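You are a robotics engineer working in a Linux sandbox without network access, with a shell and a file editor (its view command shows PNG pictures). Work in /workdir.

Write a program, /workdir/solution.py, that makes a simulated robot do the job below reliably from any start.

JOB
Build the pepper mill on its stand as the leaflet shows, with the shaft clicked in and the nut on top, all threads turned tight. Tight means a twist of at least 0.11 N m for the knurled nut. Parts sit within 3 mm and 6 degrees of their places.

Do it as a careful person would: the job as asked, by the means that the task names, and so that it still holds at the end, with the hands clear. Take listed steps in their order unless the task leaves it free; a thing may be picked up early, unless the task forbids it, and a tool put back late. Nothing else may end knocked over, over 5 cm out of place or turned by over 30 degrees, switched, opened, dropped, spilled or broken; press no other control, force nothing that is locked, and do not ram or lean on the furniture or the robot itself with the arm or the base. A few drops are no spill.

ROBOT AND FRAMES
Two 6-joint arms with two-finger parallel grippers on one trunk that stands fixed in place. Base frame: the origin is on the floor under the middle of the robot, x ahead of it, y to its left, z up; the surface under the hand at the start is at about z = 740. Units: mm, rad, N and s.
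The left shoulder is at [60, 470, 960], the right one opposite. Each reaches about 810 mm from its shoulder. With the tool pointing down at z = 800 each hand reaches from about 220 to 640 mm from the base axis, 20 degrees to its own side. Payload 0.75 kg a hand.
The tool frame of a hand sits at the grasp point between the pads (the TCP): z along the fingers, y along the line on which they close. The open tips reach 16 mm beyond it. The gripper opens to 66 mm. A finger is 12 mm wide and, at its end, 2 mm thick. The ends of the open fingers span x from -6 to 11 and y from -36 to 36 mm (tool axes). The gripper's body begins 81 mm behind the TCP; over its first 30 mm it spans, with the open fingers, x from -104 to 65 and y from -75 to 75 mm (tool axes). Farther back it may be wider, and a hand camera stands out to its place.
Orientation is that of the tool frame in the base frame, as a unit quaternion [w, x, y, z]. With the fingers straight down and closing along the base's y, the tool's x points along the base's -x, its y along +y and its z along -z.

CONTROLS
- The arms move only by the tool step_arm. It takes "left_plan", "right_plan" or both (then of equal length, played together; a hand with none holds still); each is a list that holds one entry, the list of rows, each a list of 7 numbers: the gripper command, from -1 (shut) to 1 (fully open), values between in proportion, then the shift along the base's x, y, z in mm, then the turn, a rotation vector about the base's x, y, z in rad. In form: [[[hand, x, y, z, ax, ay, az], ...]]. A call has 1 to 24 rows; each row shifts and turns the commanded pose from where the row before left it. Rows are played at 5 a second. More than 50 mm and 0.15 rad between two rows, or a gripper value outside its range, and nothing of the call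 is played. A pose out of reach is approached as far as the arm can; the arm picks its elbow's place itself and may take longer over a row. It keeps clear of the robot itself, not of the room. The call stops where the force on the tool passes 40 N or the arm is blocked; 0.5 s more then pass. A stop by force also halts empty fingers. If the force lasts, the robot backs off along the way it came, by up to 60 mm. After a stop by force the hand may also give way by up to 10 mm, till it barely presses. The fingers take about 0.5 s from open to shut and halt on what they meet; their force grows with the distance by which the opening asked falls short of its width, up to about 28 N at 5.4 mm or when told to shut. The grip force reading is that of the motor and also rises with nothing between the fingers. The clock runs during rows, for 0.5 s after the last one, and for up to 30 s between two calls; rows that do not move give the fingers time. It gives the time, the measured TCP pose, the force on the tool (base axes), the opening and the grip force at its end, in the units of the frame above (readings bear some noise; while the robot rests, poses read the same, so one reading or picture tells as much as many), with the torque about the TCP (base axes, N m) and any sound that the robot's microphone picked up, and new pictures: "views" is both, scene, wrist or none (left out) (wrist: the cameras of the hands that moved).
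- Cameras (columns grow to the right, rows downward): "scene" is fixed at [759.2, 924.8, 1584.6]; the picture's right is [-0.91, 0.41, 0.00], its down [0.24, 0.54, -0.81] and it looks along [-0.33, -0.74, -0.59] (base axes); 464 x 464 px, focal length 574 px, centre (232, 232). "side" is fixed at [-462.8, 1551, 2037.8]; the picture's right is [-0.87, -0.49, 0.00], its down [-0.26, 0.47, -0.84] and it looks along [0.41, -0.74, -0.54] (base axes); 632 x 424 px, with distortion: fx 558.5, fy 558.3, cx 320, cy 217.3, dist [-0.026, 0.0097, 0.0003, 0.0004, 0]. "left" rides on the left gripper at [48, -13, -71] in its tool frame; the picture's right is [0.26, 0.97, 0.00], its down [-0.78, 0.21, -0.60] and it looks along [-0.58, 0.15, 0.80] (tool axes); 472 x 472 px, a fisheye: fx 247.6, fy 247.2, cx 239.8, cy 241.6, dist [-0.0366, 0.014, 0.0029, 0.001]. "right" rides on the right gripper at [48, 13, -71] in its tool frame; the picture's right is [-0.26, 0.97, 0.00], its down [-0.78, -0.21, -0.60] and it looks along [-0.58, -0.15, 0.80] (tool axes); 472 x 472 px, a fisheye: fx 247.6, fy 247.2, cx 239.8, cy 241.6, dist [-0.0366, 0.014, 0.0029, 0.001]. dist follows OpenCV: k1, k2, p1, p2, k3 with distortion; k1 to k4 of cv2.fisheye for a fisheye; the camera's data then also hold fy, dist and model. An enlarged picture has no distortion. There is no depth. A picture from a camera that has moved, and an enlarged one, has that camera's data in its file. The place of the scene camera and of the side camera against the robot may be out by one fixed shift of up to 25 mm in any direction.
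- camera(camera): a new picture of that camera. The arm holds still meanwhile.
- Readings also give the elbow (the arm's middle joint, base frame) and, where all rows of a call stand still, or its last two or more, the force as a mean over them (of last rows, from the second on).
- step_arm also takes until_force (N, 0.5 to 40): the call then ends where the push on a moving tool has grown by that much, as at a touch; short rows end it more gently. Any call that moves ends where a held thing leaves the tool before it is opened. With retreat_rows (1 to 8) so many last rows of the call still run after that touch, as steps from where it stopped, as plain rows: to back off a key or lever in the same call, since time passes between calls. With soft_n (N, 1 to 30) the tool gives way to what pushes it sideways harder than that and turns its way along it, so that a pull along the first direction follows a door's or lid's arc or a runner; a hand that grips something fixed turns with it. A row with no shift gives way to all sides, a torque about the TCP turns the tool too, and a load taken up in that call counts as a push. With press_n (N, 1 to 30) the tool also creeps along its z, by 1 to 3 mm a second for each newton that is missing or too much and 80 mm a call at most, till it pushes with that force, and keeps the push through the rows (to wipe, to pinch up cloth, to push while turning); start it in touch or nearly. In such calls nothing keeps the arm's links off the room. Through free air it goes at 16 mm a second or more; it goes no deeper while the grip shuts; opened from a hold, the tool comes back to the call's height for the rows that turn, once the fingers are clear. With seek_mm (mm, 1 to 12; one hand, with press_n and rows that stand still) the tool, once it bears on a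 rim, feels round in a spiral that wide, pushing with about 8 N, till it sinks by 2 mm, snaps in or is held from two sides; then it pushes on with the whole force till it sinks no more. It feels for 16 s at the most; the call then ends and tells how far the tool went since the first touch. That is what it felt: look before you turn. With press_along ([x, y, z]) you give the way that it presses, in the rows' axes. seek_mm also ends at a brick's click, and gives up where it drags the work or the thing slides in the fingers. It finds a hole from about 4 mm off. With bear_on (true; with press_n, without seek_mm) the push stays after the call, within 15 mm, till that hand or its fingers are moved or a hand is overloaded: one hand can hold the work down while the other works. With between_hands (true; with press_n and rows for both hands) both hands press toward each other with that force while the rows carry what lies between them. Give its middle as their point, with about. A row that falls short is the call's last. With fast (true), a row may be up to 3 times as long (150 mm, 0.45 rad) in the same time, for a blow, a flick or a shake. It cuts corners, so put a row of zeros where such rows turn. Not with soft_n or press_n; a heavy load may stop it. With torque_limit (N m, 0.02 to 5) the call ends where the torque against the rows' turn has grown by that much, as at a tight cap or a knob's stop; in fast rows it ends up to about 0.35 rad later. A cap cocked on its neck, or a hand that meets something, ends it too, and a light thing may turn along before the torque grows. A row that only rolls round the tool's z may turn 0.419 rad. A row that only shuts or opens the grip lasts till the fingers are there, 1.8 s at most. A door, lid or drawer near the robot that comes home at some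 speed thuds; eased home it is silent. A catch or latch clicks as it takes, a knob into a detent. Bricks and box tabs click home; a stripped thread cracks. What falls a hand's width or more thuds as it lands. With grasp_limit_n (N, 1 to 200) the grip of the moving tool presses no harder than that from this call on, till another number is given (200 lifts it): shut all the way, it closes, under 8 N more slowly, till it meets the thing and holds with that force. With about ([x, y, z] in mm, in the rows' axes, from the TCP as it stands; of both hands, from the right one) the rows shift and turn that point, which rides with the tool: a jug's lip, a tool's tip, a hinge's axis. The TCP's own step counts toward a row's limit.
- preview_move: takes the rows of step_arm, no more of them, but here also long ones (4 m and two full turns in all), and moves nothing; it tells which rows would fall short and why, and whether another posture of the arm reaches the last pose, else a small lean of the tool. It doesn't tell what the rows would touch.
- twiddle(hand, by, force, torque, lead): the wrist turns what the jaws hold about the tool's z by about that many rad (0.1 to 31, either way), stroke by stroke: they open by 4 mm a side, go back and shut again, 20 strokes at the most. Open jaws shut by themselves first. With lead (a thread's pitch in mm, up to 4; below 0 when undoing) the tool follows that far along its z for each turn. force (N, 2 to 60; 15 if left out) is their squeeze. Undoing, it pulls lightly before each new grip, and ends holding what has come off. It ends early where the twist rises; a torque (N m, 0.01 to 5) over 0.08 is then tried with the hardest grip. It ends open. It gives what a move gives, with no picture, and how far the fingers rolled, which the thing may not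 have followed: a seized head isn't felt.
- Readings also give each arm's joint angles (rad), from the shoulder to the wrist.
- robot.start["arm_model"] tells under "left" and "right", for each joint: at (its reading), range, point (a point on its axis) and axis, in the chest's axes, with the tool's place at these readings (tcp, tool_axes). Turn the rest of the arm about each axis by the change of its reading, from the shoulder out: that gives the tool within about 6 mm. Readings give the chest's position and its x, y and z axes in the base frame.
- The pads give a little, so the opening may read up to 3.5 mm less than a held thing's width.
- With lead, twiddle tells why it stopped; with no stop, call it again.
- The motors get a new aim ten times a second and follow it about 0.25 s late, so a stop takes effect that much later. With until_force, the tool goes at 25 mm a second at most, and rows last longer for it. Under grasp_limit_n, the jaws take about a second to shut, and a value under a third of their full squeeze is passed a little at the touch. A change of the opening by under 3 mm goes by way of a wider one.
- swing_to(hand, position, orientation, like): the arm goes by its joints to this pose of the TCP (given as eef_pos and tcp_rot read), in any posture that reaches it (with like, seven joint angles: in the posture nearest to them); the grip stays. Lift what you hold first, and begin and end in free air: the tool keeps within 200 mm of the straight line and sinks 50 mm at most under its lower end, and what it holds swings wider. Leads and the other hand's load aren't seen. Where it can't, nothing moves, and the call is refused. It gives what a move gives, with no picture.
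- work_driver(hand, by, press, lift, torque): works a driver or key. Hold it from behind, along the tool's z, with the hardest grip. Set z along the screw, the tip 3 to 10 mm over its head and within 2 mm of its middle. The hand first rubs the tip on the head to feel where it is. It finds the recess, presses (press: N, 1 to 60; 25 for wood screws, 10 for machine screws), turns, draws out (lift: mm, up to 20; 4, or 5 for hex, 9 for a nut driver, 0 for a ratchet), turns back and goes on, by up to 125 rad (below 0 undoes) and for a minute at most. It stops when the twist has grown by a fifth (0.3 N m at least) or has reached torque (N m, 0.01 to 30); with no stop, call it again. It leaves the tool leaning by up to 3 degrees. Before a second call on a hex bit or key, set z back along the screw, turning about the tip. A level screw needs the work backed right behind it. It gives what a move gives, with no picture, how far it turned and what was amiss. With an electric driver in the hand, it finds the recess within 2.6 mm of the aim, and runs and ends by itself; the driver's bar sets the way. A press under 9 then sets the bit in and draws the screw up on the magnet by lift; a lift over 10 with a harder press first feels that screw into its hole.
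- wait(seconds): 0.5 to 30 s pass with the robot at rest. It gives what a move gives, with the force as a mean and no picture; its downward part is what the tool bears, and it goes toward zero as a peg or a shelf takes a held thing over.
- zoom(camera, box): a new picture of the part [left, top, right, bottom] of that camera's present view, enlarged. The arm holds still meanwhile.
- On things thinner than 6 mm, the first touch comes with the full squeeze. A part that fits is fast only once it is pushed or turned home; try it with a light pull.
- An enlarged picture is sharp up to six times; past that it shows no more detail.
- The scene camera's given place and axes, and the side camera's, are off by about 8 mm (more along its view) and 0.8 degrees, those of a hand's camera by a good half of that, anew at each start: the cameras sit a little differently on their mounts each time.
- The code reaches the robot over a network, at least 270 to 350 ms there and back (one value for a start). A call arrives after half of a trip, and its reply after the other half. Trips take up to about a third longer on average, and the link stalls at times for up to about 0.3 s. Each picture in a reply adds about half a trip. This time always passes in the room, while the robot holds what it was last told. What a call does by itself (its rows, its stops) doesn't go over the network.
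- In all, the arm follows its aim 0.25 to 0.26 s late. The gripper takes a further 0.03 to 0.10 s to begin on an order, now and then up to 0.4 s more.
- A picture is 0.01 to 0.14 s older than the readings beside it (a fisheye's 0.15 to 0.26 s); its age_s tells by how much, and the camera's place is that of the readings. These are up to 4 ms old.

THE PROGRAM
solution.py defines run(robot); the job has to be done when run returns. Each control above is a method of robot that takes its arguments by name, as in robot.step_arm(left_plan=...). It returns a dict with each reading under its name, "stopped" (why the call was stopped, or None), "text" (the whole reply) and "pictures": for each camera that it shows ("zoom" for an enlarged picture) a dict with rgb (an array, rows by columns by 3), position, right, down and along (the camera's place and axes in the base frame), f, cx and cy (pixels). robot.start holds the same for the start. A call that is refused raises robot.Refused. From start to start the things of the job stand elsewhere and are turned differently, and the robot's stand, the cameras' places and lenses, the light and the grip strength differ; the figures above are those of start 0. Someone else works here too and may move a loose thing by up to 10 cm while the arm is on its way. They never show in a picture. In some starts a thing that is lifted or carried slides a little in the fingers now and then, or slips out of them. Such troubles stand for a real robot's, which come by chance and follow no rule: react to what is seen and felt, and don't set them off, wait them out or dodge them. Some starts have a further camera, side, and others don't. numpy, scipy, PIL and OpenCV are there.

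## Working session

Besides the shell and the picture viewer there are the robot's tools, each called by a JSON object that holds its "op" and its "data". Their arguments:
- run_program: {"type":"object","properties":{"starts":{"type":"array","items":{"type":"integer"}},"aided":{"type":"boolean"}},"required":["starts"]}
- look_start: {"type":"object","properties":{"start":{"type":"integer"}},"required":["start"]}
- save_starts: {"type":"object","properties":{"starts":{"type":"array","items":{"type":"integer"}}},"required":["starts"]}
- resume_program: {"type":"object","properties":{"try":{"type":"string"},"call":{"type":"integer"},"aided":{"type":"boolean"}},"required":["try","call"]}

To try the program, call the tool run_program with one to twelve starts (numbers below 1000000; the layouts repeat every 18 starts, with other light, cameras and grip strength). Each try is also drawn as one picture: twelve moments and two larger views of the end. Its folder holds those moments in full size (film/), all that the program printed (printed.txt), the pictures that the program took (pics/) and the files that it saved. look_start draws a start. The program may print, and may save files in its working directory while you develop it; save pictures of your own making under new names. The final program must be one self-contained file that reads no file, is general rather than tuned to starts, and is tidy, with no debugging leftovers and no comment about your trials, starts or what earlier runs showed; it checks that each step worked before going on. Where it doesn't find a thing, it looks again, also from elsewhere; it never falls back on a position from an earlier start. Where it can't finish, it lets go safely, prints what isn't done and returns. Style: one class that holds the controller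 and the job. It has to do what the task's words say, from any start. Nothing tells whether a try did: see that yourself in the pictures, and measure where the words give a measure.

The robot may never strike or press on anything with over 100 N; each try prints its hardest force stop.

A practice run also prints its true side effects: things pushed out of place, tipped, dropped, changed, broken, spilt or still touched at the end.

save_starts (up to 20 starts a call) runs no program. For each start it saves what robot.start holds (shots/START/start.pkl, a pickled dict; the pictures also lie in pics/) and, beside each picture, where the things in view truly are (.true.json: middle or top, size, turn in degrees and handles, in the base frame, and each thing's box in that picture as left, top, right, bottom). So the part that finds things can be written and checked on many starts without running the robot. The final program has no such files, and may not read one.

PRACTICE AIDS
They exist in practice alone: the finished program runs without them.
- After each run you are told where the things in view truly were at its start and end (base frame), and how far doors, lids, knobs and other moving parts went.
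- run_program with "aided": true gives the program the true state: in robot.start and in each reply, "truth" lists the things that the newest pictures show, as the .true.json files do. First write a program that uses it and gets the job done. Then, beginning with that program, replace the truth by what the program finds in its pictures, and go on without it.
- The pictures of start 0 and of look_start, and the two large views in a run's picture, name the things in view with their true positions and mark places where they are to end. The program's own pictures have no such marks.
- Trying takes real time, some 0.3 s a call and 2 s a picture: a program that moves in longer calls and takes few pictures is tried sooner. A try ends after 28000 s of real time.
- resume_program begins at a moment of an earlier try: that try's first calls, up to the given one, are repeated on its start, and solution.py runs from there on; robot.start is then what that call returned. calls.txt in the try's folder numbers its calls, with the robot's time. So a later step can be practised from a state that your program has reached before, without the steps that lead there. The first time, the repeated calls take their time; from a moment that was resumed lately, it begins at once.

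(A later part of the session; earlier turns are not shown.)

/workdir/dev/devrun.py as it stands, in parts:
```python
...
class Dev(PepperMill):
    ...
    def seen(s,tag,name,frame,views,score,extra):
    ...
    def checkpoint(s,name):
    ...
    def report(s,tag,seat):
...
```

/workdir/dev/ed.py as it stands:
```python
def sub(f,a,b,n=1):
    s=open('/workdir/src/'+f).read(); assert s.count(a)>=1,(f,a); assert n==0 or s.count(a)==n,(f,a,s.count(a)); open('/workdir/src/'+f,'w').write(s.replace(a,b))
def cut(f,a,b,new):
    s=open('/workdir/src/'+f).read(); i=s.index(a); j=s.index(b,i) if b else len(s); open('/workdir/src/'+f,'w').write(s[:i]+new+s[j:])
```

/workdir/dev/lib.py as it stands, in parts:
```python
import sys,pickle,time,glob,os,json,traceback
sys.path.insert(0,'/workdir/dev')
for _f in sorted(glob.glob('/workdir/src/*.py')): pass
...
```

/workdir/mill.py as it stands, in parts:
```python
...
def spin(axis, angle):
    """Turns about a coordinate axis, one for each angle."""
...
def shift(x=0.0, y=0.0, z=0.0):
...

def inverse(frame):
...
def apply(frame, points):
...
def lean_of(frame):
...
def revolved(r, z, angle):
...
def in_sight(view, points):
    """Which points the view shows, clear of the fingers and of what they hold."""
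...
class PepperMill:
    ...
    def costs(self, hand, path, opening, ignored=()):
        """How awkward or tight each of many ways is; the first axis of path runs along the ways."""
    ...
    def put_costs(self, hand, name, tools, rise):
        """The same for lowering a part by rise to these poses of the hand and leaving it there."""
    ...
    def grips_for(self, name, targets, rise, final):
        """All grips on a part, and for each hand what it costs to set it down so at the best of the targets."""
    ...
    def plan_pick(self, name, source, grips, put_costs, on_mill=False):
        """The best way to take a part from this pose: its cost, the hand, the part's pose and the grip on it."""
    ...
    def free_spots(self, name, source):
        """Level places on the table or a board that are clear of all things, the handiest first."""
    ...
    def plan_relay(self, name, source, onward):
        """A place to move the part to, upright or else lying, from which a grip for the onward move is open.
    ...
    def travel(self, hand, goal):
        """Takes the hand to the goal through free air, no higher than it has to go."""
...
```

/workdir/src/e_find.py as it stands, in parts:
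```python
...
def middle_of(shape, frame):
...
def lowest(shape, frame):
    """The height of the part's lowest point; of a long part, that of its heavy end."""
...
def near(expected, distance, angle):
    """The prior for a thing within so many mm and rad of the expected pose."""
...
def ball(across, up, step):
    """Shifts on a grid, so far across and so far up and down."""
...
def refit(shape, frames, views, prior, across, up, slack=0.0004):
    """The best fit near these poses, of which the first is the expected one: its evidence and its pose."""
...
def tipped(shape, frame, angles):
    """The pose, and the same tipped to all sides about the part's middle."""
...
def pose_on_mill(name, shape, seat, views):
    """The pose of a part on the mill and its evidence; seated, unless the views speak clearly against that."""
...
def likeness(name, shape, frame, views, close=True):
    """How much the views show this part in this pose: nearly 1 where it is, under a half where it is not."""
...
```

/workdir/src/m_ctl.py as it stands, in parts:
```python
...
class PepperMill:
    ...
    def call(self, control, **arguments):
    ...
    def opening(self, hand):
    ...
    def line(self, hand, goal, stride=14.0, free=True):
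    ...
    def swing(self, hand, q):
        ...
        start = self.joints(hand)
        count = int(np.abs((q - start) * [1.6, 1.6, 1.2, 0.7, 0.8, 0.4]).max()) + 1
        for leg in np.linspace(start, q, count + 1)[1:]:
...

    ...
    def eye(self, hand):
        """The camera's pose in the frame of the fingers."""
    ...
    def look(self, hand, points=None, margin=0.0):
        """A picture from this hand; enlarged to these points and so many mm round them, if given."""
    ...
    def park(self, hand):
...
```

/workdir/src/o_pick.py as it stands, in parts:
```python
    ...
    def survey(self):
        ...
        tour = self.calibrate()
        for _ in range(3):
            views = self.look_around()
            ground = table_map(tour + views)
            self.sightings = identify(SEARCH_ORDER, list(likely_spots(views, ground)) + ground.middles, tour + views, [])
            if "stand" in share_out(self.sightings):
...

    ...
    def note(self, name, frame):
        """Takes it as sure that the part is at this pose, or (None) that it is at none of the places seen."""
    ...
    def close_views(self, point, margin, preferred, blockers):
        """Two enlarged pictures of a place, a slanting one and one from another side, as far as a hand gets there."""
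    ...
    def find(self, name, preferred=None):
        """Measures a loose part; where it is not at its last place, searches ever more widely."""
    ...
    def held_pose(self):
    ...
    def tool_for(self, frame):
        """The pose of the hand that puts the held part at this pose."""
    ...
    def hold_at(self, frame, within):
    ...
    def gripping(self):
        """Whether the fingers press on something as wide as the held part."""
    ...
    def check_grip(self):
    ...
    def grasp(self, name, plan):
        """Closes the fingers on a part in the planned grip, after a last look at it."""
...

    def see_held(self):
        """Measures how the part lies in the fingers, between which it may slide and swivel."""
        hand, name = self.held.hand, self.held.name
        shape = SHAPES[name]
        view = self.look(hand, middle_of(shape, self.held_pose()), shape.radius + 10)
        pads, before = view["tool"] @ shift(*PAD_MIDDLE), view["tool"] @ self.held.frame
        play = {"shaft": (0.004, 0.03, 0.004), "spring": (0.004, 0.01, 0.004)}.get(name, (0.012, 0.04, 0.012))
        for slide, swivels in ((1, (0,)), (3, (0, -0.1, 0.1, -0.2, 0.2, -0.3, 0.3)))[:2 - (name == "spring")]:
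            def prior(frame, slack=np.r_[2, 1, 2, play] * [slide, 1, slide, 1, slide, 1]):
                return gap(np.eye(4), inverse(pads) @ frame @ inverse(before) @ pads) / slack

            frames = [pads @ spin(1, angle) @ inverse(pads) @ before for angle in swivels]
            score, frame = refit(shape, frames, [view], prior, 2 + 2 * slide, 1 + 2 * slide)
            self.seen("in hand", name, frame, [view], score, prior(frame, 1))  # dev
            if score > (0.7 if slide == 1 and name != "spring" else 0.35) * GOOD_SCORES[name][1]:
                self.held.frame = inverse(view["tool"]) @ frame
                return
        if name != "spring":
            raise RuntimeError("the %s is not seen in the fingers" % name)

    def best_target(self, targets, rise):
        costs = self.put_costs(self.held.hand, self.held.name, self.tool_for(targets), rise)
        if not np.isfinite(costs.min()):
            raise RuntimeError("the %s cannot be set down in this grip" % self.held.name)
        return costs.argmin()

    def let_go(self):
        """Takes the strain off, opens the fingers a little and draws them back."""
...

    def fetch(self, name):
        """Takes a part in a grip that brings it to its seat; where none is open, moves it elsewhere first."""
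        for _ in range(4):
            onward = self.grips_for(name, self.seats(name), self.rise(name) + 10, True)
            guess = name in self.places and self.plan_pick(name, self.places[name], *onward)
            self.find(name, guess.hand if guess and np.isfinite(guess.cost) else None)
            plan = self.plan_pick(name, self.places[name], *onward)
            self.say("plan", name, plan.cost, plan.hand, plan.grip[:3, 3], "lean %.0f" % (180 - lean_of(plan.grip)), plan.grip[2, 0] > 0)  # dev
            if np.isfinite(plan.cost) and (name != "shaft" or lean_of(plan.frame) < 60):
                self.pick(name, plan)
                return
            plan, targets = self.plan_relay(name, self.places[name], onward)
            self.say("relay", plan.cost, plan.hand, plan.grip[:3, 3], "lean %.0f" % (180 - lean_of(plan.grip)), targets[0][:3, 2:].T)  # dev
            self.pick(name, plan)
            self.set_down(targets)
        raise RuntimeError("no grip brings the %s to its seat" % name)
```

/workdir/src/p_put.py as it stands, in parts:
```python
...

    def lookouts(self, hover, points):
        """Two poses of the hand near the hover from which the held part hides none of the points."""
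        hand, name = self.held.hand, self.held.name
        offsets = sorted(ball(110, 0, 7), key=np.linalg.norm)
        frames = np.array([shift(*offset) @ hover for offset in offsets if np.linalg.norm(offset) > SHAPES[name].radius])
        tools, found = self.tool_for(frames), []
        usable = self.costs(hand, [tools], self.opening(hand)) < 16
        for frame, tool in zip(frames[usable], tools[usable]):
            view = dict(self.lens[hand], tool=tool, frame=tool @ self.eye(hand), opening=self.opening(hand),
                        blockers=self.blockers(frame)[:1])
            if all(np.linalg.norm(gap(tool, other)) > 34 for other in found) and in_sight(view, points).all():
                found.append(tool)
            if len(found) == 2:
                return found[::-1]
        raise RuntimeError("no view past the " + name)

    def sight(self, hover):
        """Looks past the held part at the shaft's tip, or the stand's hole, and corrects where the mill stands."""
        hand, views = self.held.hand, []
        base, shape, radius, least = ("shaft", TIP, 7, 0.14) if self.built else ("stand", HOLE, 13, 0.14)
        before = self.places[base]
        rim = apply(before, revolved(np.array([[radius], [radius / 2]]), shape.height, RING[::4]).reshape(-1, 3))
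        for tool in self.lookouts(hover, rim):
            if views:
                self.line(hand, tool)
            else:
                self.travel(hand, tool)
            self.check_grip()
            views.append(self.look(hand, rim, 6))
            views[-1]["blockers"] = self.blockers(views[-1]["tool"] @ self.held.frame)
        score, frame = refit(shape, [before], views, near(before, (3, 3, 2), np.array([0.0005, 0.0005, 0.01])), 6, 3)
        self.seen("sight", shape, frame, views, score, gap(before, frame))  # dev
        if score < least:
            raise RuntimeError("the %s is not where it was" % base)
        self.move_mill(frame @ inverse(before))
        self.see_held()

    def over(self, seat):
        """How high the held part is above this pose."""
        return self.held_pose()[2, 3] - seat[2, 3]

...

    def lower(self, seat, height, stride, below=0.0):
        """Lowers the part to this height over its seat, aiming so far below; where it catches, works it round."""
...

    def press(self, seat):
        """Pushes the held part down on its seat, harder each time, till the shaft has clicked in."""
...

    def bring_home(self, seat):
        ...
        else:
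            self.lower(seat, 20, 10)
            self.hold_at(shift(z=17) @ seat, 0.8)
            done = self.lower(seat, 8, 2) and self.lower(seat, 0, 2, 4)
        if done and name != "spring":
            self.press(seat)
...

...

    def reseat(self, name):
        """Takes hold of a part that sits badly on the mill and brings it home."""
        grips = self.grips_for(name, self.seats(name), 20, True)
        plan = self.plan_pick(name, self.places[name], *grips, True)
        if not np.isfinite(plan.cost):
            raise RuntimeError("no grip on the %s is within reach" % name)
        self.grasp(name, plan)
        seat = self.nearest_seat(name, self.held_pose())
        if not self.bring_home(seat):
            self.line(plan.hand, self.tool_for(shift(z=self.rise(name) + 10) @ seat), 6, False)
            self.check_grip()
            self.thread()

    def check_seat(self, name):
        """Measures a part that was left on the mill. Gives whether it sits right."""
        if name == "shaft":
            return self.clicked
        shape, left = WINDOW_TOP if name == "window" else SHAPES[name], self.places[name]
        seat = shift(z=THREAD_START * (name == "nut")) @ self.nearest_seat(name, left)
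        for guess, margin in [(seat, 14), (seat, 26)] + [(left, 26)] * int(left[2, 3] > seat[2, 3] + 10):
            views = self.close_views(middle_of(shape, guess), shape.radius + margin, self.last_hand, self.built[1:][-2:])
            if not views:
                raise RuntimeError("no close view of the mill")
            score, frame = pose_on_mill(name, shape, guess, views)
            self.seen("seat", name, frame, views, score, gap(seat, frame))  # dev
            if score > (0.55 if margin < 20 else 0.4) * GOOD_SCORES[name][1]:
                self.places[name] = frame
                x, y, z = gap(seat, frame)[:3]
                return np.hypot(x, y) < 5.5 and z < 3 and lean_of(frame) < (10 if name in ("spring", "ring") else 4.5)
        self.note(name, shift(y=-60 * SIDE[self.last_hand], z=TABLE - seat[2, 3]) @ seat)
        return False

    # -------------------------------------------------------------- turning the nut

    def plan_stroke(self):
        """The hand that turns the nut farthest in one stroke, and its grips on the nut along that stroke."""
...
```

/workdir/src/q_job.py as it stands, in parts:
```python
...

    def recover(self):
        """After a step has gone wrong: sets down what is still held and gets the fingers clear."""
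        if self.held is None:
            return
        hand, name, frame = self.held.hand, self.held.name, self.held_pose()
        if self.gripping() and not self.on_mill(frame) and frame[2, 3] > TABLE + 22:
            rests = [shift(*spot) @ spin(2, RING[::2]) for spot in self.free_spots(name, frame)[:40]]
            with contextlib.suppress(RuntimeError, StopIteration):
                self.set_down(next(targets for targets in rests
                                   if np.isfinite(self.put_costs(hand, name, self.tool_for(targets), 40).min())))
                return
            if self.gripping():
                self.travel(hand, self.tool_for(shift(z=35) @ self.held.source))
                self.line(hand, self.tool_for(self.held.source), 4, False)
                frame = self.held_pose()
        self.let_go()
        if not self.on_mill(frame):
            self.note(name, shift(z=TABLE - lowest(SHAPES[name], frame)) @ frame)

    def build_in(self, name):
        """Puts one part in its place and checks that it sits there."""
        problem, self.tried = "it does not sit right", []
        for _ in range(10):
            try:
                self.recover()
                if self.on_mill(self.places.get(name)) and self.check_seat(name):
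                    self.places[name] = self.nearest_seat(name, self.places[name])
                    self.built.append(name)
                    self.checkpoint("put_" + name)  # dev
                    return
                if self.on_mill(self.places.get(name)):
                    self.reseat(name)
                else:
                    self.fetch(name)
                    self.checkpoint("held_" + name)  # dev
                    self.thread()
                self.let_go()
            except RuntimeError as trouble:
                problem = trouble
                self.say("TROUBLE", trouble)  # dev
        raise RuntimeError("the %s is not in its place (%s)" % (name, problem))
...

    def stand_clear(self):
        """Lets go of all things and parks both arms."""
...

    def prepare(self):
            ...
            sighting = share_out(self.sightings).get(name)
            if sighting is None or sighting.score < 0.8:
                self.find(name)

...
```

```bash
cd /workdir && cat > /tmp/e8.py <<'E'
import sys; sys.path.insert(0,'/workdir/dev')
from ed import *
sub('m_ctl.py','[1.6, 1.6, 1.2, 0.7, 0.8, 0.4]','[1.6, 1.6, 1.2, 0.8, 0.8, 0.8]')
cut('o_pick.py','    def see_held(','    def best_target(','''    def see_held(self):
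        """Measures how the part lies in the fingers, between which it may slide, swivel and roll."""
        hand, name = self.held.hand, self.held.name
        shape, good = SHAPES[name], GOOD_SCORES[name][1]
        view = self.look(hand, middle_of(shape, self.held_pose()), shape.radius + 10)
        pads, before = view["tool"] @ shift(*PAD_MIDDLE), view["tool"] @ self.held.frame

        def within(*slack):
            return lambda frame: gap(np.eye(4), inverse(pads) @ frame @ inverse(before) @ pads) / slack

        roll = 0.004 if name in ("shaft", "spring") else 0.012
        score, frame = refit(shape, [before], [view], within(2, 1, 2, roll, 0.01 if name == "spring" else 0.04, roll), 4, 3)
        self.seen("in hand", name, frame, [view], score, within(1, 1, 1, 1, 1, 1)(frame))  # dev
        if score < 0.95 * good and name != "spring":
            frames = [pads @ spin(1, angle) @ inverse(pads) @ before for angle in np.arange(-5, 6) / 10]
            if name != "shaft":
                frames, roll = frames + tipped(shape, before, (8, 16)), 0.12
            other = refit(shape, [before] + frames, [view], within(6, 2, 6, roll, 0.2, roll), 8, 7)
            self.seen("in hand loose", name, other[1], [view], other[0], within(1, 1, 1, 1, 1, 1)(other[1]))  # dev
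            if other[0] > 1.12 * score:
                score, frame = other
        if score > 0.4 * good:
            self.held.frame = inverse(view["tool"]) @ frame
        elif name != "spring":
            raise RuntimeError("the %s is not seen in the fingers" % name)

''')
cut('o_pick.py','    def fetch(',None,'''    def fetch(self, name):
        """Takes a part in a grip that brings it to its seat; where none is open, moves it elsewhere first."""
        for _ in range(4):
            onward = self.grips_for(name, self.seats(name), self.rise(name) + 10, True)
            if not any(np.isfinite(costs).any() for costs in onward[1].values()):
                raise RuntimeError("the seat of the %s is out of reach" % name)
            guess = name in self.places and self.plan_pick(name, self.places[name], *onward)
            self.find(name, guess.hand if guess and np.isfinite(guess.cost) else None)
            if self.on_mill(self.places[name]):
                raise RuntimeError("the %s lies on the mill" % name)
            plan = self.plan_pick(name, self.places[name], *onward)
            self.say("plan", name, "%.1f" % plan.cost, plan.hand, plan.grip[:3, 3], "lean %.0f" % (180 - lean_of(plan.grip)), plan.grip[2, 0] > 0)  # dev
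            if np.isfinite(plan.cost) and (name != "shaft" or lean_of(plan.frame) < 60):
                self.pick(name, plan)
                return
            plan, targets = self.plan_relay(name, self.places[name], onward)
            self.say("relay", "%.1f" % plan.cost, plan.hand, plan.grip[:3, 3], "lean %.0f" % (180 - lean_of(plan.grip)), targets[0][:3, 2:].T.tolist())  # dev
            self.pick(name, plan)
            self.set_down(targets)
        raise RuntimeError("no grip brings the %s to its seat" % name)
''')
cut('p_put.py','    def lookouts(','    def over(','''    def lookouts(self, hover, points):
        """Two poses of the hand near the hover, well apart, from which the held part hides none of the points."""
        hand, name = self.held.hand, self.held.name
        offsets = sorted(ball(110, 0, 7), key=np.linalg.norm)
        frames = np.array([shift(*offset) @ hover for offset in offsets if np.linalg.norm(offset) > SHAPES[name].radius])
        tools, found = self.tool_for(frames), []
        usable = self.costs(hand, [tools], self.opening(hand)) < 16
        for frame, tool in zip(frames[usable], tools[usable]):
            view = dict(self.lens[hand], tool=tool, frame=tool @ self.eye(hand), opening=self.opening(hand),
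                        blockers=self.blockers(frame)[:1])
            if in_sight(view, points).all():
                found.append(tool)
                if np.linalg.norm(gap(found[0], tool)) > 50:
                    break
        if not found:
            raise RuntimeError("no view past the " + name)
        return max(found, key=lambda tool: np.linalg.norm(gap(found[0], tool))), found[0]

    def sight(self, hover):
        """Looks past the held part at the shaft's tip, or the stand's hole, and corrects where the mill stands.

        Gives whether it was there.
        """
        hand, views = self.held.hand, []
        base, shape, radius, least = ("shaft", TIP, 7, 0.125) if self.built else ("stand", HOLE, 13, 0.11)
        before = self.places[base]
        rim = apply(before, revolved(np.array([[radius], [radius / 2]]), shape.height, RING[::4]).reshape(-1, 3))
        for tool in self.lookouts(hover, rim):
            if views:
                self.line(hand, tool)
            else:
                self.travel(hand, tool)
            self.check_grip()
            views.append(self.look(hand, rim, 9))
            views[-1]["blockers"] = self.blockers(views[-1]["tool"] @ self.held.frame)
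        for across in (6, 11):
            prior = near(before, np.array([3, 3, 2]) * across / 6, np.array([0.0005, 0.0005, 0.01]))
            score, frame = refit(shape, [before], views, prior, across, across / 2)
            self.seen("sight", shape, frame, views, score, gap(before, frame))  # dev
            if score > least:
                self.move_mill(frame @ inverse(before))
                self.see_held()
                return True
        return False

''')
cut('p_put.py','    def lower(','    def press(','''    def lower(self, seat, height, stride, below=0.0, radii=(2, 3.5, 5)):
        """Lowers the part to this height over its seat, aiming so far below; where it catches, works it round."""
        for radius in (0,) + radii:
            if radius:
                light = max(self.over(seat) - 4.5, height - below)
                self.stir(shift(z=light) @ seat, radius, 0.08 * (self.held.name in KEYED))
                self.report("stirred", seat)  # dev
            if not radius or self.over(seat) > height - below + 1:
                self.line(self.held.hand, self.tool_for(shift(z=height - below) @ seat), stride, False)
                self.report("lower %.0f" % height, seat)  # dev
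            self.check_grip()
            if self.over(seat) < height + (1.5 if below else 2.8):
                return True
        return self.over(seat) < height + 3

''')
sub('p_put.py','''            self.lower(seat, 20, 10)
            self.hold_at(shift(z=17) @ seat, 0.8)
            done = self.lower(seat, 8, 2) and self.lower(seat, 0, 2, 4)
''','''            rim = {"ring": 14, "foot": 14}.get(name, 5)
            self.lower(seat, rim + 9, 10, radii=())
            self.hold_at(shift(z=rim + 4) @ seat, 0.7)
            self.lower(seat, rim - 5, 2, radii=(2, 3.5))
            done = self.lower(seat, 0, 2, 4)
''')
sub('p_put.py','''        for _ in range(3):
            way = self.best_target(self.seats(name), rise + 10)
            self.sight(shift(z=rise + (20 if name == "shaft" else 10)) @ self.seats(name)[way])
''','''        for _ in range(4):
            way = self.best_target(self.seats(name), rise + 10)
            if not self.sight(shift(z=rise + (20 if name == "shaft" else 10)) @ self.seats(name)[way]):
                self.find("stand")
                self.park(OTHER[hand])
                continue
''')
cut('p_put.py','    def reseat(','    # -------------------------------------------------------------- turning the nut','''    def reseat(self, name):
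        """Takes hold of a part that sits badly on the mill and brings it home, or else puts it on anew."""
        grips = self.grips_for(name, self.seats(name), 20, True)
        plan = self.plan_pick(name, self.places[name], *grips, True)
        if not np.isfinite(plan.cost):
            raise RuntimeError("no grip on the %s is within reach" % name)
        self.grasp(name, plan)
        seat = self.nearest_seat(name, self.held_pose())
        if name not in (*BORES, "shaft") or not self.bring_home(seat):
            self.line(plan.hand, shift(z=self.rise(name) + 14 - self.over(seat)) @ self.tool(plan.hand), 6, False)
            self.check_grip()
            self.see_held()
            self.thread()

    def check_seat(self, name):
        """Measures a part that was left on the mill. Gives whether it sits right."""
        if name == "shaft" and self.clicked:
            return True
        shape, left = WINDOW_TOP if name == "window" else SHAPES[name], self.places[name]
        seat = shift(z=THREAD_START * (name == "nut")) @ self.nearest_seat(name, left)
        for guess, margin in [(seat, 14), (seat, 26)] + [(left, 26)] * int(left[2, 3] > seat[2, 3] + 10):
            views = self.close_views(middle_of(shape, guess), shape.radius + margin, self.last_hand, self.built[1:][-2:])
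            if not views:
                raise RuntimeError("no close view of the mill")
            score, frame = pose_on_mill(name, shape, guess, views)
            self.seen("seat", name, frame, views, score, gap(seat, frame))  # dev
            if score > (0.58 if margin < 20 else 0.4) * GOOD_SCORES[name][1] and likeness(name, shape, frame, views) > 0.05:
                self.places[name] = frame
                x, y, z = gap(seat, frame)[:3]
                level = lean_of(frame) < (10 if name in ("spring", "ring") else 4.5)
                return name != "shaft" and np.hypot(x, y) < 5.5 and z < 3 and level
        self.note(name, shift(y=-60 * SIDE[self.last_hand], z=TABLE - seat[2, 3]) @ seat)
        return False

''')
cut('q_job.py','    def recover(','    def stand_clear(','''    def recover(self):
        """After a step has gone wrong: sets down what is still held and gets the fingers clear."""
        if self.held is None:
            return
        self.call("wait", seconds=0.5)
        hand, name, frame = self.held.hand, self.held.name, self.held_pose()
        if self.gripping() and not self.on_mill(frame) and frame[2, 3] > TABLE + STAND:
            with contextlib.suppress(RuntimeError, StopIteration):
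                rests = (shift(*spot) @ spin(2, RING[::2]) for spot in self.free_spots(name, frame)[:40])
                self.set_down(next(targets for targets in rests
                                   if np.isfinite(self.put_costs(hand, name, self.tool_for(targets), 40).min())))
                return
            with contextlib.suppress(RuntimeError):
                self.check_grip()
                self.travel(hand, self.tool_for(shift(z=35) @ self.held.source))
                self.line(hand, self.tool_for(self.held.source), 4, False)
            frame = self.held_pose()
        self.let_go()
        if np.linalg.norm((frame - self.shaft_seat())[:2, 3]) < 30:
            self.places[name] = frame if self.on_mill(frame) else self.nearest_seat(name, frame)
        else:
            self.note(name, shift(z=TABLE - lowest(SHAPES[name], frame)) @ frame)

    def build_in(self, name):
        """Puts one part in its place and checks that it sits there."""
        troubles, self.tried = ["it does not sit right"], []
        for _ in range(12):
            try:
                self.recover()
                if self.on_mill(self.places.get(name)) and self.check_seat(name):
                    seat = self.nearest_seat(name, self.places[name])
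                    self.note(name, None)
                    self.places[name] = seat
                    self.built.append(name)
                    self.checkpoint("put_" + name)  # dev
                    return
                if self.on_mill(self.places.get(name)):
                    self.reseat(name)
                else:
                    self.fetch(name)
                    self.checkpoint("held_" + name)  # dev
                    self.thread()
                self.let_go()
            except RuntimeError as trouble:
                troubles.append(str(trouble))
                self.say("TROUBLE", trouble)  # dev
                if troubles.count(troubles[-1]) > (1 if "nowhere" in troubles[-1] else 4):
                    break
        raise RuntimeError("the %s is not in its place (%s)" % (name, troubles[-1]))

    def fasten(self):
        """Turns the nut tight and presses the mill home; a nut that has come off is put on again."""
        for attempts_left in (3, 2, 1, 0):
            self.build_in("nut")
            try:
                return self.press_mill(*self.tighten())
            except RuntimeError as trouble:
                self.say("TROUBLE", trouble)  # dev
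                if not attempts_left:
                    raise
            self.stand_clear()
            self.built.remove("nut")

''')
sub('q_job.py','''            if sighting is None or sighting.score < 0.8:
                self.find(name)''','''            if sighting is None or sighting.score < 0.7:
                with contextlib.suppress(RuntimeError):
                    self.find(name)''')
E
python3 /tmp/e8.py; W=200 dev/lg 029_start44 | grep -B8 -A8 "TROUBLE" | sed -E 's/F \[[^]]*\] //; s/ [0-9]+s\]/]/; s/M \[[^]]*\] //' | cut -c1-170 | head -40;  W=200 dev/lg 029_start55 | grep -B7 -A1 "TROUBLE" | sed -E 's/F \[[^]]*\] //; s/ [0-9]+s\]/]/; s/M \[[^]]*\] //' | cut -c1-170
```

```text
[583] set down nut [1.2 0.8 -0.4 0.3 -0.4 0.1] o 20.5 true [119. 65. -219.] tilt 90 yaw -1.0
[595] inspect nut e[4.9 1. -0.4] lean 89.8/90 score 0.56 0.25 left v [144, 145]
[595] plan nut 18.29942740025757 left [-8.38 -8.38 14.52] lean 54 True
[601] grasp nut e[4.8 3. -0.5] lean 89.9/90 score 0.22 [-0.1 2. -0.1 -0.1 0. 0.] left v [146]
[607] at grip left [482. -48.1 763.4] [0.5 -0.6 1.1 -0.1 0. 0.] o 38.0 0.1
[608] shut left [481.9 -47.6 763.2] [0.3 -0.2 0.9 0.2 -0.2 -0.1] o 20.5 24.3
[610] in hand nut e[4.3 2.2 -0.2] lean 88.5/89 score 0.25 [0.7 0.6 -0.2 -0.1 0.3 -0.1] left v [147]
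[610] CHECKPOINT held_nut real 2096 cpu 177
[610] TROUBLE the nut cannot be set down in this grip
[623] inspect nut e[4.1 1.2 -0.1] lean 89.7/90 score 0.47 0.22 left v [148, 149]
[623] plan nut 17.991062266866887 left [-7.77 -7.77 16.78] lean 44 True
[628] grasp nut e[5.1 2.7 -0.2] lean 89.7/90 score 0.23 [1.1 1.4 -0.1 -0. 0. 0.] left v [150]
[634] at grip left [478. -46.8 761.5] [-0.4 -0.2 -0.3 0.1 -0.1 0.] o 37.7 0.1
[635] shut left [477.7 -48. 763.] [-0.7 -1.4 1.3 -0.3 -0. -0.2] o 20.5 23.9
[637] in hand nut e[4.6 3.1 0.2] lean 90.5/90 score 0.27 [-0.4 0.4 -0.5 0.2 -0.9 0.2] left v [151]
[637] CHECKPOINT held_nut real 2150 cpu 181
[637] TROUBLE the nut cannot be set down in this grip
[638] REFUSED swing_to swing_to was refused: it found no way there; nothing moved [427. 91. 820.] [0.54 1.01 0. 0.95 0.76 1.56 0.98] [0.72 1.01 1.03 0.98 0.7 -1.49] [-0.0
[640] in hand nut e[2.6 2.3 -0.6] lean 0.7/1 score 0.27 [-0.4 0.1 0.5 0.3 0. 0.3] left v [152]
[642] step_arm ['left hand out of reach, approached as far as the arm can: row 10 (row 10: joint 4 at its end (1 is at the shoulder); short by 5.0 mm and 0.035 rad)']
[644] step_arm ['left hand out of reach, approached as far as the arm can: row 2 (row 2: joint 4 at its end (1 is at the shoulder); short by 2.0 mm and 0.087 rad)']
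[649] set down nut [33.8 30.8 2.4 -19.1 10. -41.5] o 20.5 true [83. 240. -209.] tilt 22 yaw -153.0
[650] step_arm ["left hand out of reach, approached as far as the arm can: row 1 (row 1: the arm can't take that pose from this posture; short by 10.0 mm and 0.122 rad)"]
[659] inspect nut e[-29.3 -33.6 -15.2] lean 122.4/0 score -0.39 0.04 left v [153, 154]
[663] nearby nut [(array([439., 122.]), np.float64(0.94))]
[162] inspect spring e[-2.4 -0.2 -4.8] lean 0.3/0 score 0.80 0.23 right v [52, 53]
[162] plan spring 5.731153825991209 right [-5.97 -0. 20.46] lean 44 True
[166] grasp spring e[-3.1 0.6 -4.7] lean 0.5/0 score 0.26 [-0.6 0.8 0. -0.2 0.1 0.] right v [54]
[169] at grip right [264.3 -177.6 756.7] [0.5 0.3 0.1 -0. -0.1 0.1] o 22.8 0.1
[170] shut right [264.7 -177.2 755.6] [0.8 0.7 -1. -0.1 0. -0.1] o 11.4 24.1
[172] in hand spring e[-2.6 1.1 -3.2] lean 1.3/0 score 0.27 [1. 0.5 -1.8 -0.1 1. -0.1] right v [55]
[172] CHECKPOINT held_spring real 868 cpu 117
[172] TROUBLE the spring cannot be set down in this grip
[178] in hand spring e[-3.1 -1.6 -4.] lean 0.6/1 score 0.30 [-0.1 0.1 -0.3 0. -0.1 0.] right v [56]
```

```bash
cd /workdir; wc -l src/*.py; cat src/a_geo.py
```

```text
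   235 src/a_geo.py
   103 src/b_cal.py
   268 src/c_shape.py
    81 src/d_parts.py
   486 src/e_find.py
   110 src/f_plan.py
   252 src/m_ctl.py
   147 src/n_plan.py
   269 src/o_pick.py
   292 src/p_put.py
    98 src/q_job.py
  2341 total
"""Builds the pepper mill with two soft arms and their hand cameras.

Lengths are in mm. A pose is a 4 x 4 matrix in the base frame.
"""
import contextlib
import itertools
import re
from types import SimpleNamespace

import cv2
import numpy as np
from scipy import ndimage
from scipy.optimize import linear_sum_assignment
from scipy.spatial import ConvexHull
from scipy.spatial.transform import Rotation

HANDS = ("left", "right")
OTHER = {"left": "right", "right": "left"}
SIDE = {"left": -1.0, "right": 1.0}
UP = np.array([0.0, 0.0, 1.0])

# ------------------------------------------------------------------ geometry


def unit(v):
    v = np.asarray(v, float)
    return v / (np.linalg.norm(v, axis=-1, keepdims=True) + 1e-12)


def pose(place=(0, 0, 0), turn=(0, 0, 0)):
    """The pose with this place and this rotation vector."""
    out = np.eye(4)
    out[:3, :3] = cv2.Rodrigues(np.array(turn, float))[0]
    out[:3, 3] = place
    return out


def turn_of(frame):
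    return Rotation.from_matrix(frame[..., :3, :3]).as_rotvec()


def spin(axis, angle):
    """Turns about a coordinate axis, one for each angle."""
    angle = np.asarray(angle, float)
    out = np.zeros(angle.shape + (4, 4)) + np.eye(4)
    i, j = (axis + 1) % 3, (axis + 2) % 3
    out[..., i, i] = out[..., j, j] = np.cos(angle)
    out[..., j, i] = np.sin(angle)
    out[..., i, j] = -np.sin(angle)
    return out


def shift(x=0.0, y=0.0, z=0.0):
    out = np.eye(4)
    out[:3, 3] = x, y, z
    return out


def inverse(frame):
    return np.linalg.inv(frame)


def apply(frame, points):
    return np.asarray(points, float) @ np.swapaxes(frame[..., :3, :3], -1, -2) + (
        frame[..., None, :3, 3] if frame.ndim > 2 else frame[:3, 3])


def nudged(frame, step):
    """The frame shifted by step[:3] and turned about its own origin by step[3:]."""
    out = pose(turn=step[3:]) @ frame
    out[:3, 3] = frame[:3, 3] + step[:3]
    return out


def gap(start, end):
    """The step that nudges start to end."""
    return np.r_[end[:3, 3] - start[:3, 3], turn_of(end @ inverse(start))]


def between(start, end, count):
    step = gap(start, end)
    return np.array([nudged(start, step * k / count) for k in range(1, count + 1)])


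def aligned(frame, axis):
    """The frame turned the shortest way till its z lies along the axis."""
    normal = np.cross(frame[:3, 2], unit(axis))
    angle = np.arctan2(np.linalg.norm(normal), frame[:3, 2] @ unit(axis))
    normal = unit(normal) if np.linalg.norm(normal) > 1e-6 else frame[:3, 0]
    return nudged(frame, np.r_[0, 0, 0, normal * angle])


def lean_of(frame):
    return np.degrees(np.arccos(np.clip(frame[2, 2], -1, 1)))


def yaw_of(frame):
    return np.arctan2(frame[1, 0] - frame[0, 1], frame[0, 0] + frame[1, 1])


def wrap(angle, period=2 * np.pi):
    return (angle + period / 2) % period - period / 2


def skew(v):
    return np.cross(np.eye(3), v[..., None, :])


def hand_turn(heading, lean, camera_on_top=True):
    """Fingers down, then leant by so many degrees toward the heading (rad)."""
    down = spin(2, heading) @ spin(1, np.pi - np.radians(lean))
    return down @ spin(2, np.pi) if camera_on_top else down


# ------------------------------------------------------------------ the arms

UPPER_ARM = np.array([59.55, 0.0, 300.0])
FOREARM = 300.0
HAND_LENGTH = 199.7
JOINT_LOW = np.array([-3.054, -1.815, 0.035, -3.054, -1.832, -3.054])
JOINT_HIGH = np.array([3.054, 1.221, 3.106, 3.054, 2.199, 3.054])
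MAX_OPENING = 66.0


def shoulder_of(hand):
    return np.array([60.0, -470.0 * SIDE[hand], 960.0])


def links(hand, q):
    """Frames of the upper arm, the forearm, the wrist and the tool."""
    q = np.asarray(q, float)
    side = SIDE[hand]
    upper = shift(*shoulder_of(hand)) @ spin(2, side * q[..., 0]) @ spin(1, q[..., 1])
    fore = upper @ shift(*UPPER_ARM) @ spin(1, q[..., 2])
    wrist = fore @ shift(z=FOREARM) @ spin(2, side * q[..., 3]) @ spin(1, q[..., 4])
    return upper, fore, wrist, wrist @ spin(2, side * q[..., 5]) @ shift(z=HAND_LENGTH)


def forward(hand, q):
    return links(hand, q)[3]


def solve_joints(hand, tool, flip):
    """Joint angles for tool poses, with the wrist bent as flip (1 or -1) says; NaN out of reach."""
    side, length = SIDE[hand], np.linalg.norm(UPPER_ARM)
    crank = np.arctan2(UPPER_ARM[0], UPPER_ARM[2])
    wrist = tool[..., :3, 3] - tool[..., :3, 2] * HAND_LENGTH - shoulder_of(hand)
    cosine = ((wrist ** 2).sum(-1) - length ** 2 - FOREARM ** 2) / (2 * length * FOREARM)
    elbow = np.arccos(np.where(np.abs(cosine) < 1, cosine, np.nan))
    lift = np.arctan2(np.hypot(wrist[..., 0], wrist[..., 1]), wrist[..., 2])
    lift = lift - np.arctan2(FOREARM * np.sin(elbow), length + FOREARM * np.cos(elbow))
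    yaw = np.arctan2(wrist[..., 1], wrist[..., 0])
    rest = spin(1, -lift - elbow) @ spin(2, -yaw) @ tool
    return np.stack([
        side * yaw, lift - crank, elbow + crank,
        side * np.arctan2(flip * rest[..., 1, 2], flip * rest[..., 0, 2]),
        flip * np.arccos(np.clip(rest[..., 2, 2], -1, 1)),
        side * np.arctan2(flip * rest[..., 2, 1], -flip * rest[..., 2, 0])], -1)


def within_range(q, margin=0.08):
    return ((q > JOINT_LOW + margin) & (q < JOINT_HIGH - margin)).all(-1)


def loads(hand, q):
    """The lever of the hand's weight about each joint, in units of 100 mm."""
    upper, fore, wrist, tool = links(hand, q)
    weight = tool[..., :3, 3] - 100 * tool[..., :3, 2] - 30 * tool[..., :3, 0]
    hinges = [(upper, 1), (fore, 1), (fore, 2), (wrist, 1), (tool, 2)]
    levers = [np.cross(weight - f[..., :3, 3], f[..., :3, k])[..., 2] / 100 for f, k in hinges]
    return np.stack([0 * levers[0]] + levers, -1) * [1, 1, 1, SIDE[hand], 1, SIDE[hand]]


def dead_band(hand, q):
    """Middle and half width of the range in which each joint rests beside its command."""
    load = loads(hand, q)
    middle = load * [0, 4.4, 2.2, 2.0, 2.0, 2.0]
    half = np.abs(load) * [0, 3.9, 1.9, 0, 0, 0] + [2.3, 0, 0, 2.8, 4.0, 3.0]
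    return middle / 1000, half / 1000


# ------------------------------------------------------------------ cameras


def camera_frame(picture):
    frame = np.eye(4)
    u, _, v = np.linalg.svd(np.stack([picture[k] for k in ("right", "down", "along")], 1))
    frame[:3, :3] = u @ v
    frame[:3, 3] = picture["position"]
    return frame


def fisheye_radius(angle, dist):
    return angle * (1 + sum(k * angle ** (2 * n + 2) for n, k in enumerate(dist)))


def project(view, points):
    """Pixels (column, row) of points in the base frame."""
    frame = view["frame"]
    local = (np.asarray(points, float) - frame[:3, 3]) @ frame[:3, :3]
    if view.get("model") == "fisheye":
        off = np.linalg.norm(local[..., :2], axis=-1, keepdims=True) + 1e-9
        angle = np.minimum(np.arctan2(off, local[..., 2:]), 1.5)
        flat = local[..., :2] / off * fisheye_radius(angle, view["dist"])
    else:
        flat = local[..., :2] / np.maximum(local[..., 2:], 1e-3)
    return flat * [view["f"], view.get("fy", view["f"])] + [view["cx"] - 0.5, view["cy"] - 0.5]


def bearings(view, pixels):
    """Unit rays through pixels, in the camera's axes."""
    flat = np.asarray(pixels, float) - [view["cx"] - 0.5, view["cy"] - 0.5]
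    flat = flat / [view["f"], view.get("fy", view["f"])]
    if view.get("model") != "fisheye":
        return unit(np.concatenate([flat, np.ones_like(flat[..., :1])], -1))
    radius = np.linalg.norm(flat, axis=-1, keepdims=True) + 1e-9
    angle = radius
    for _ in range(6):
        angle = angle * radius / fisheye_radius(angle, view["dist"])
    return np.concatenate([flat / radius * np.sin(angle), np.cos(angle)], -1)


def on_plane(view, pixels, height):
    """Where the rays through pixels meet the level plane at this height."""
    eye = view["frame"][:3, 3]
    rays = bearings(view, pixels) @ view["frame"][:3, :3].T
    return eye + rays * (height - eye[2]) / np.minimum(rays[..., 2:], -1e-3)


def sample(image, pixels):
    """The image's values at pixels (an array of rows by columns by 2)."""
    return cv2.remap(image, pixels.astype(np.float32), None, cv2.INTER_LINEAR,
                     borderMode=cv2.BORDER_REPLICATE)
```

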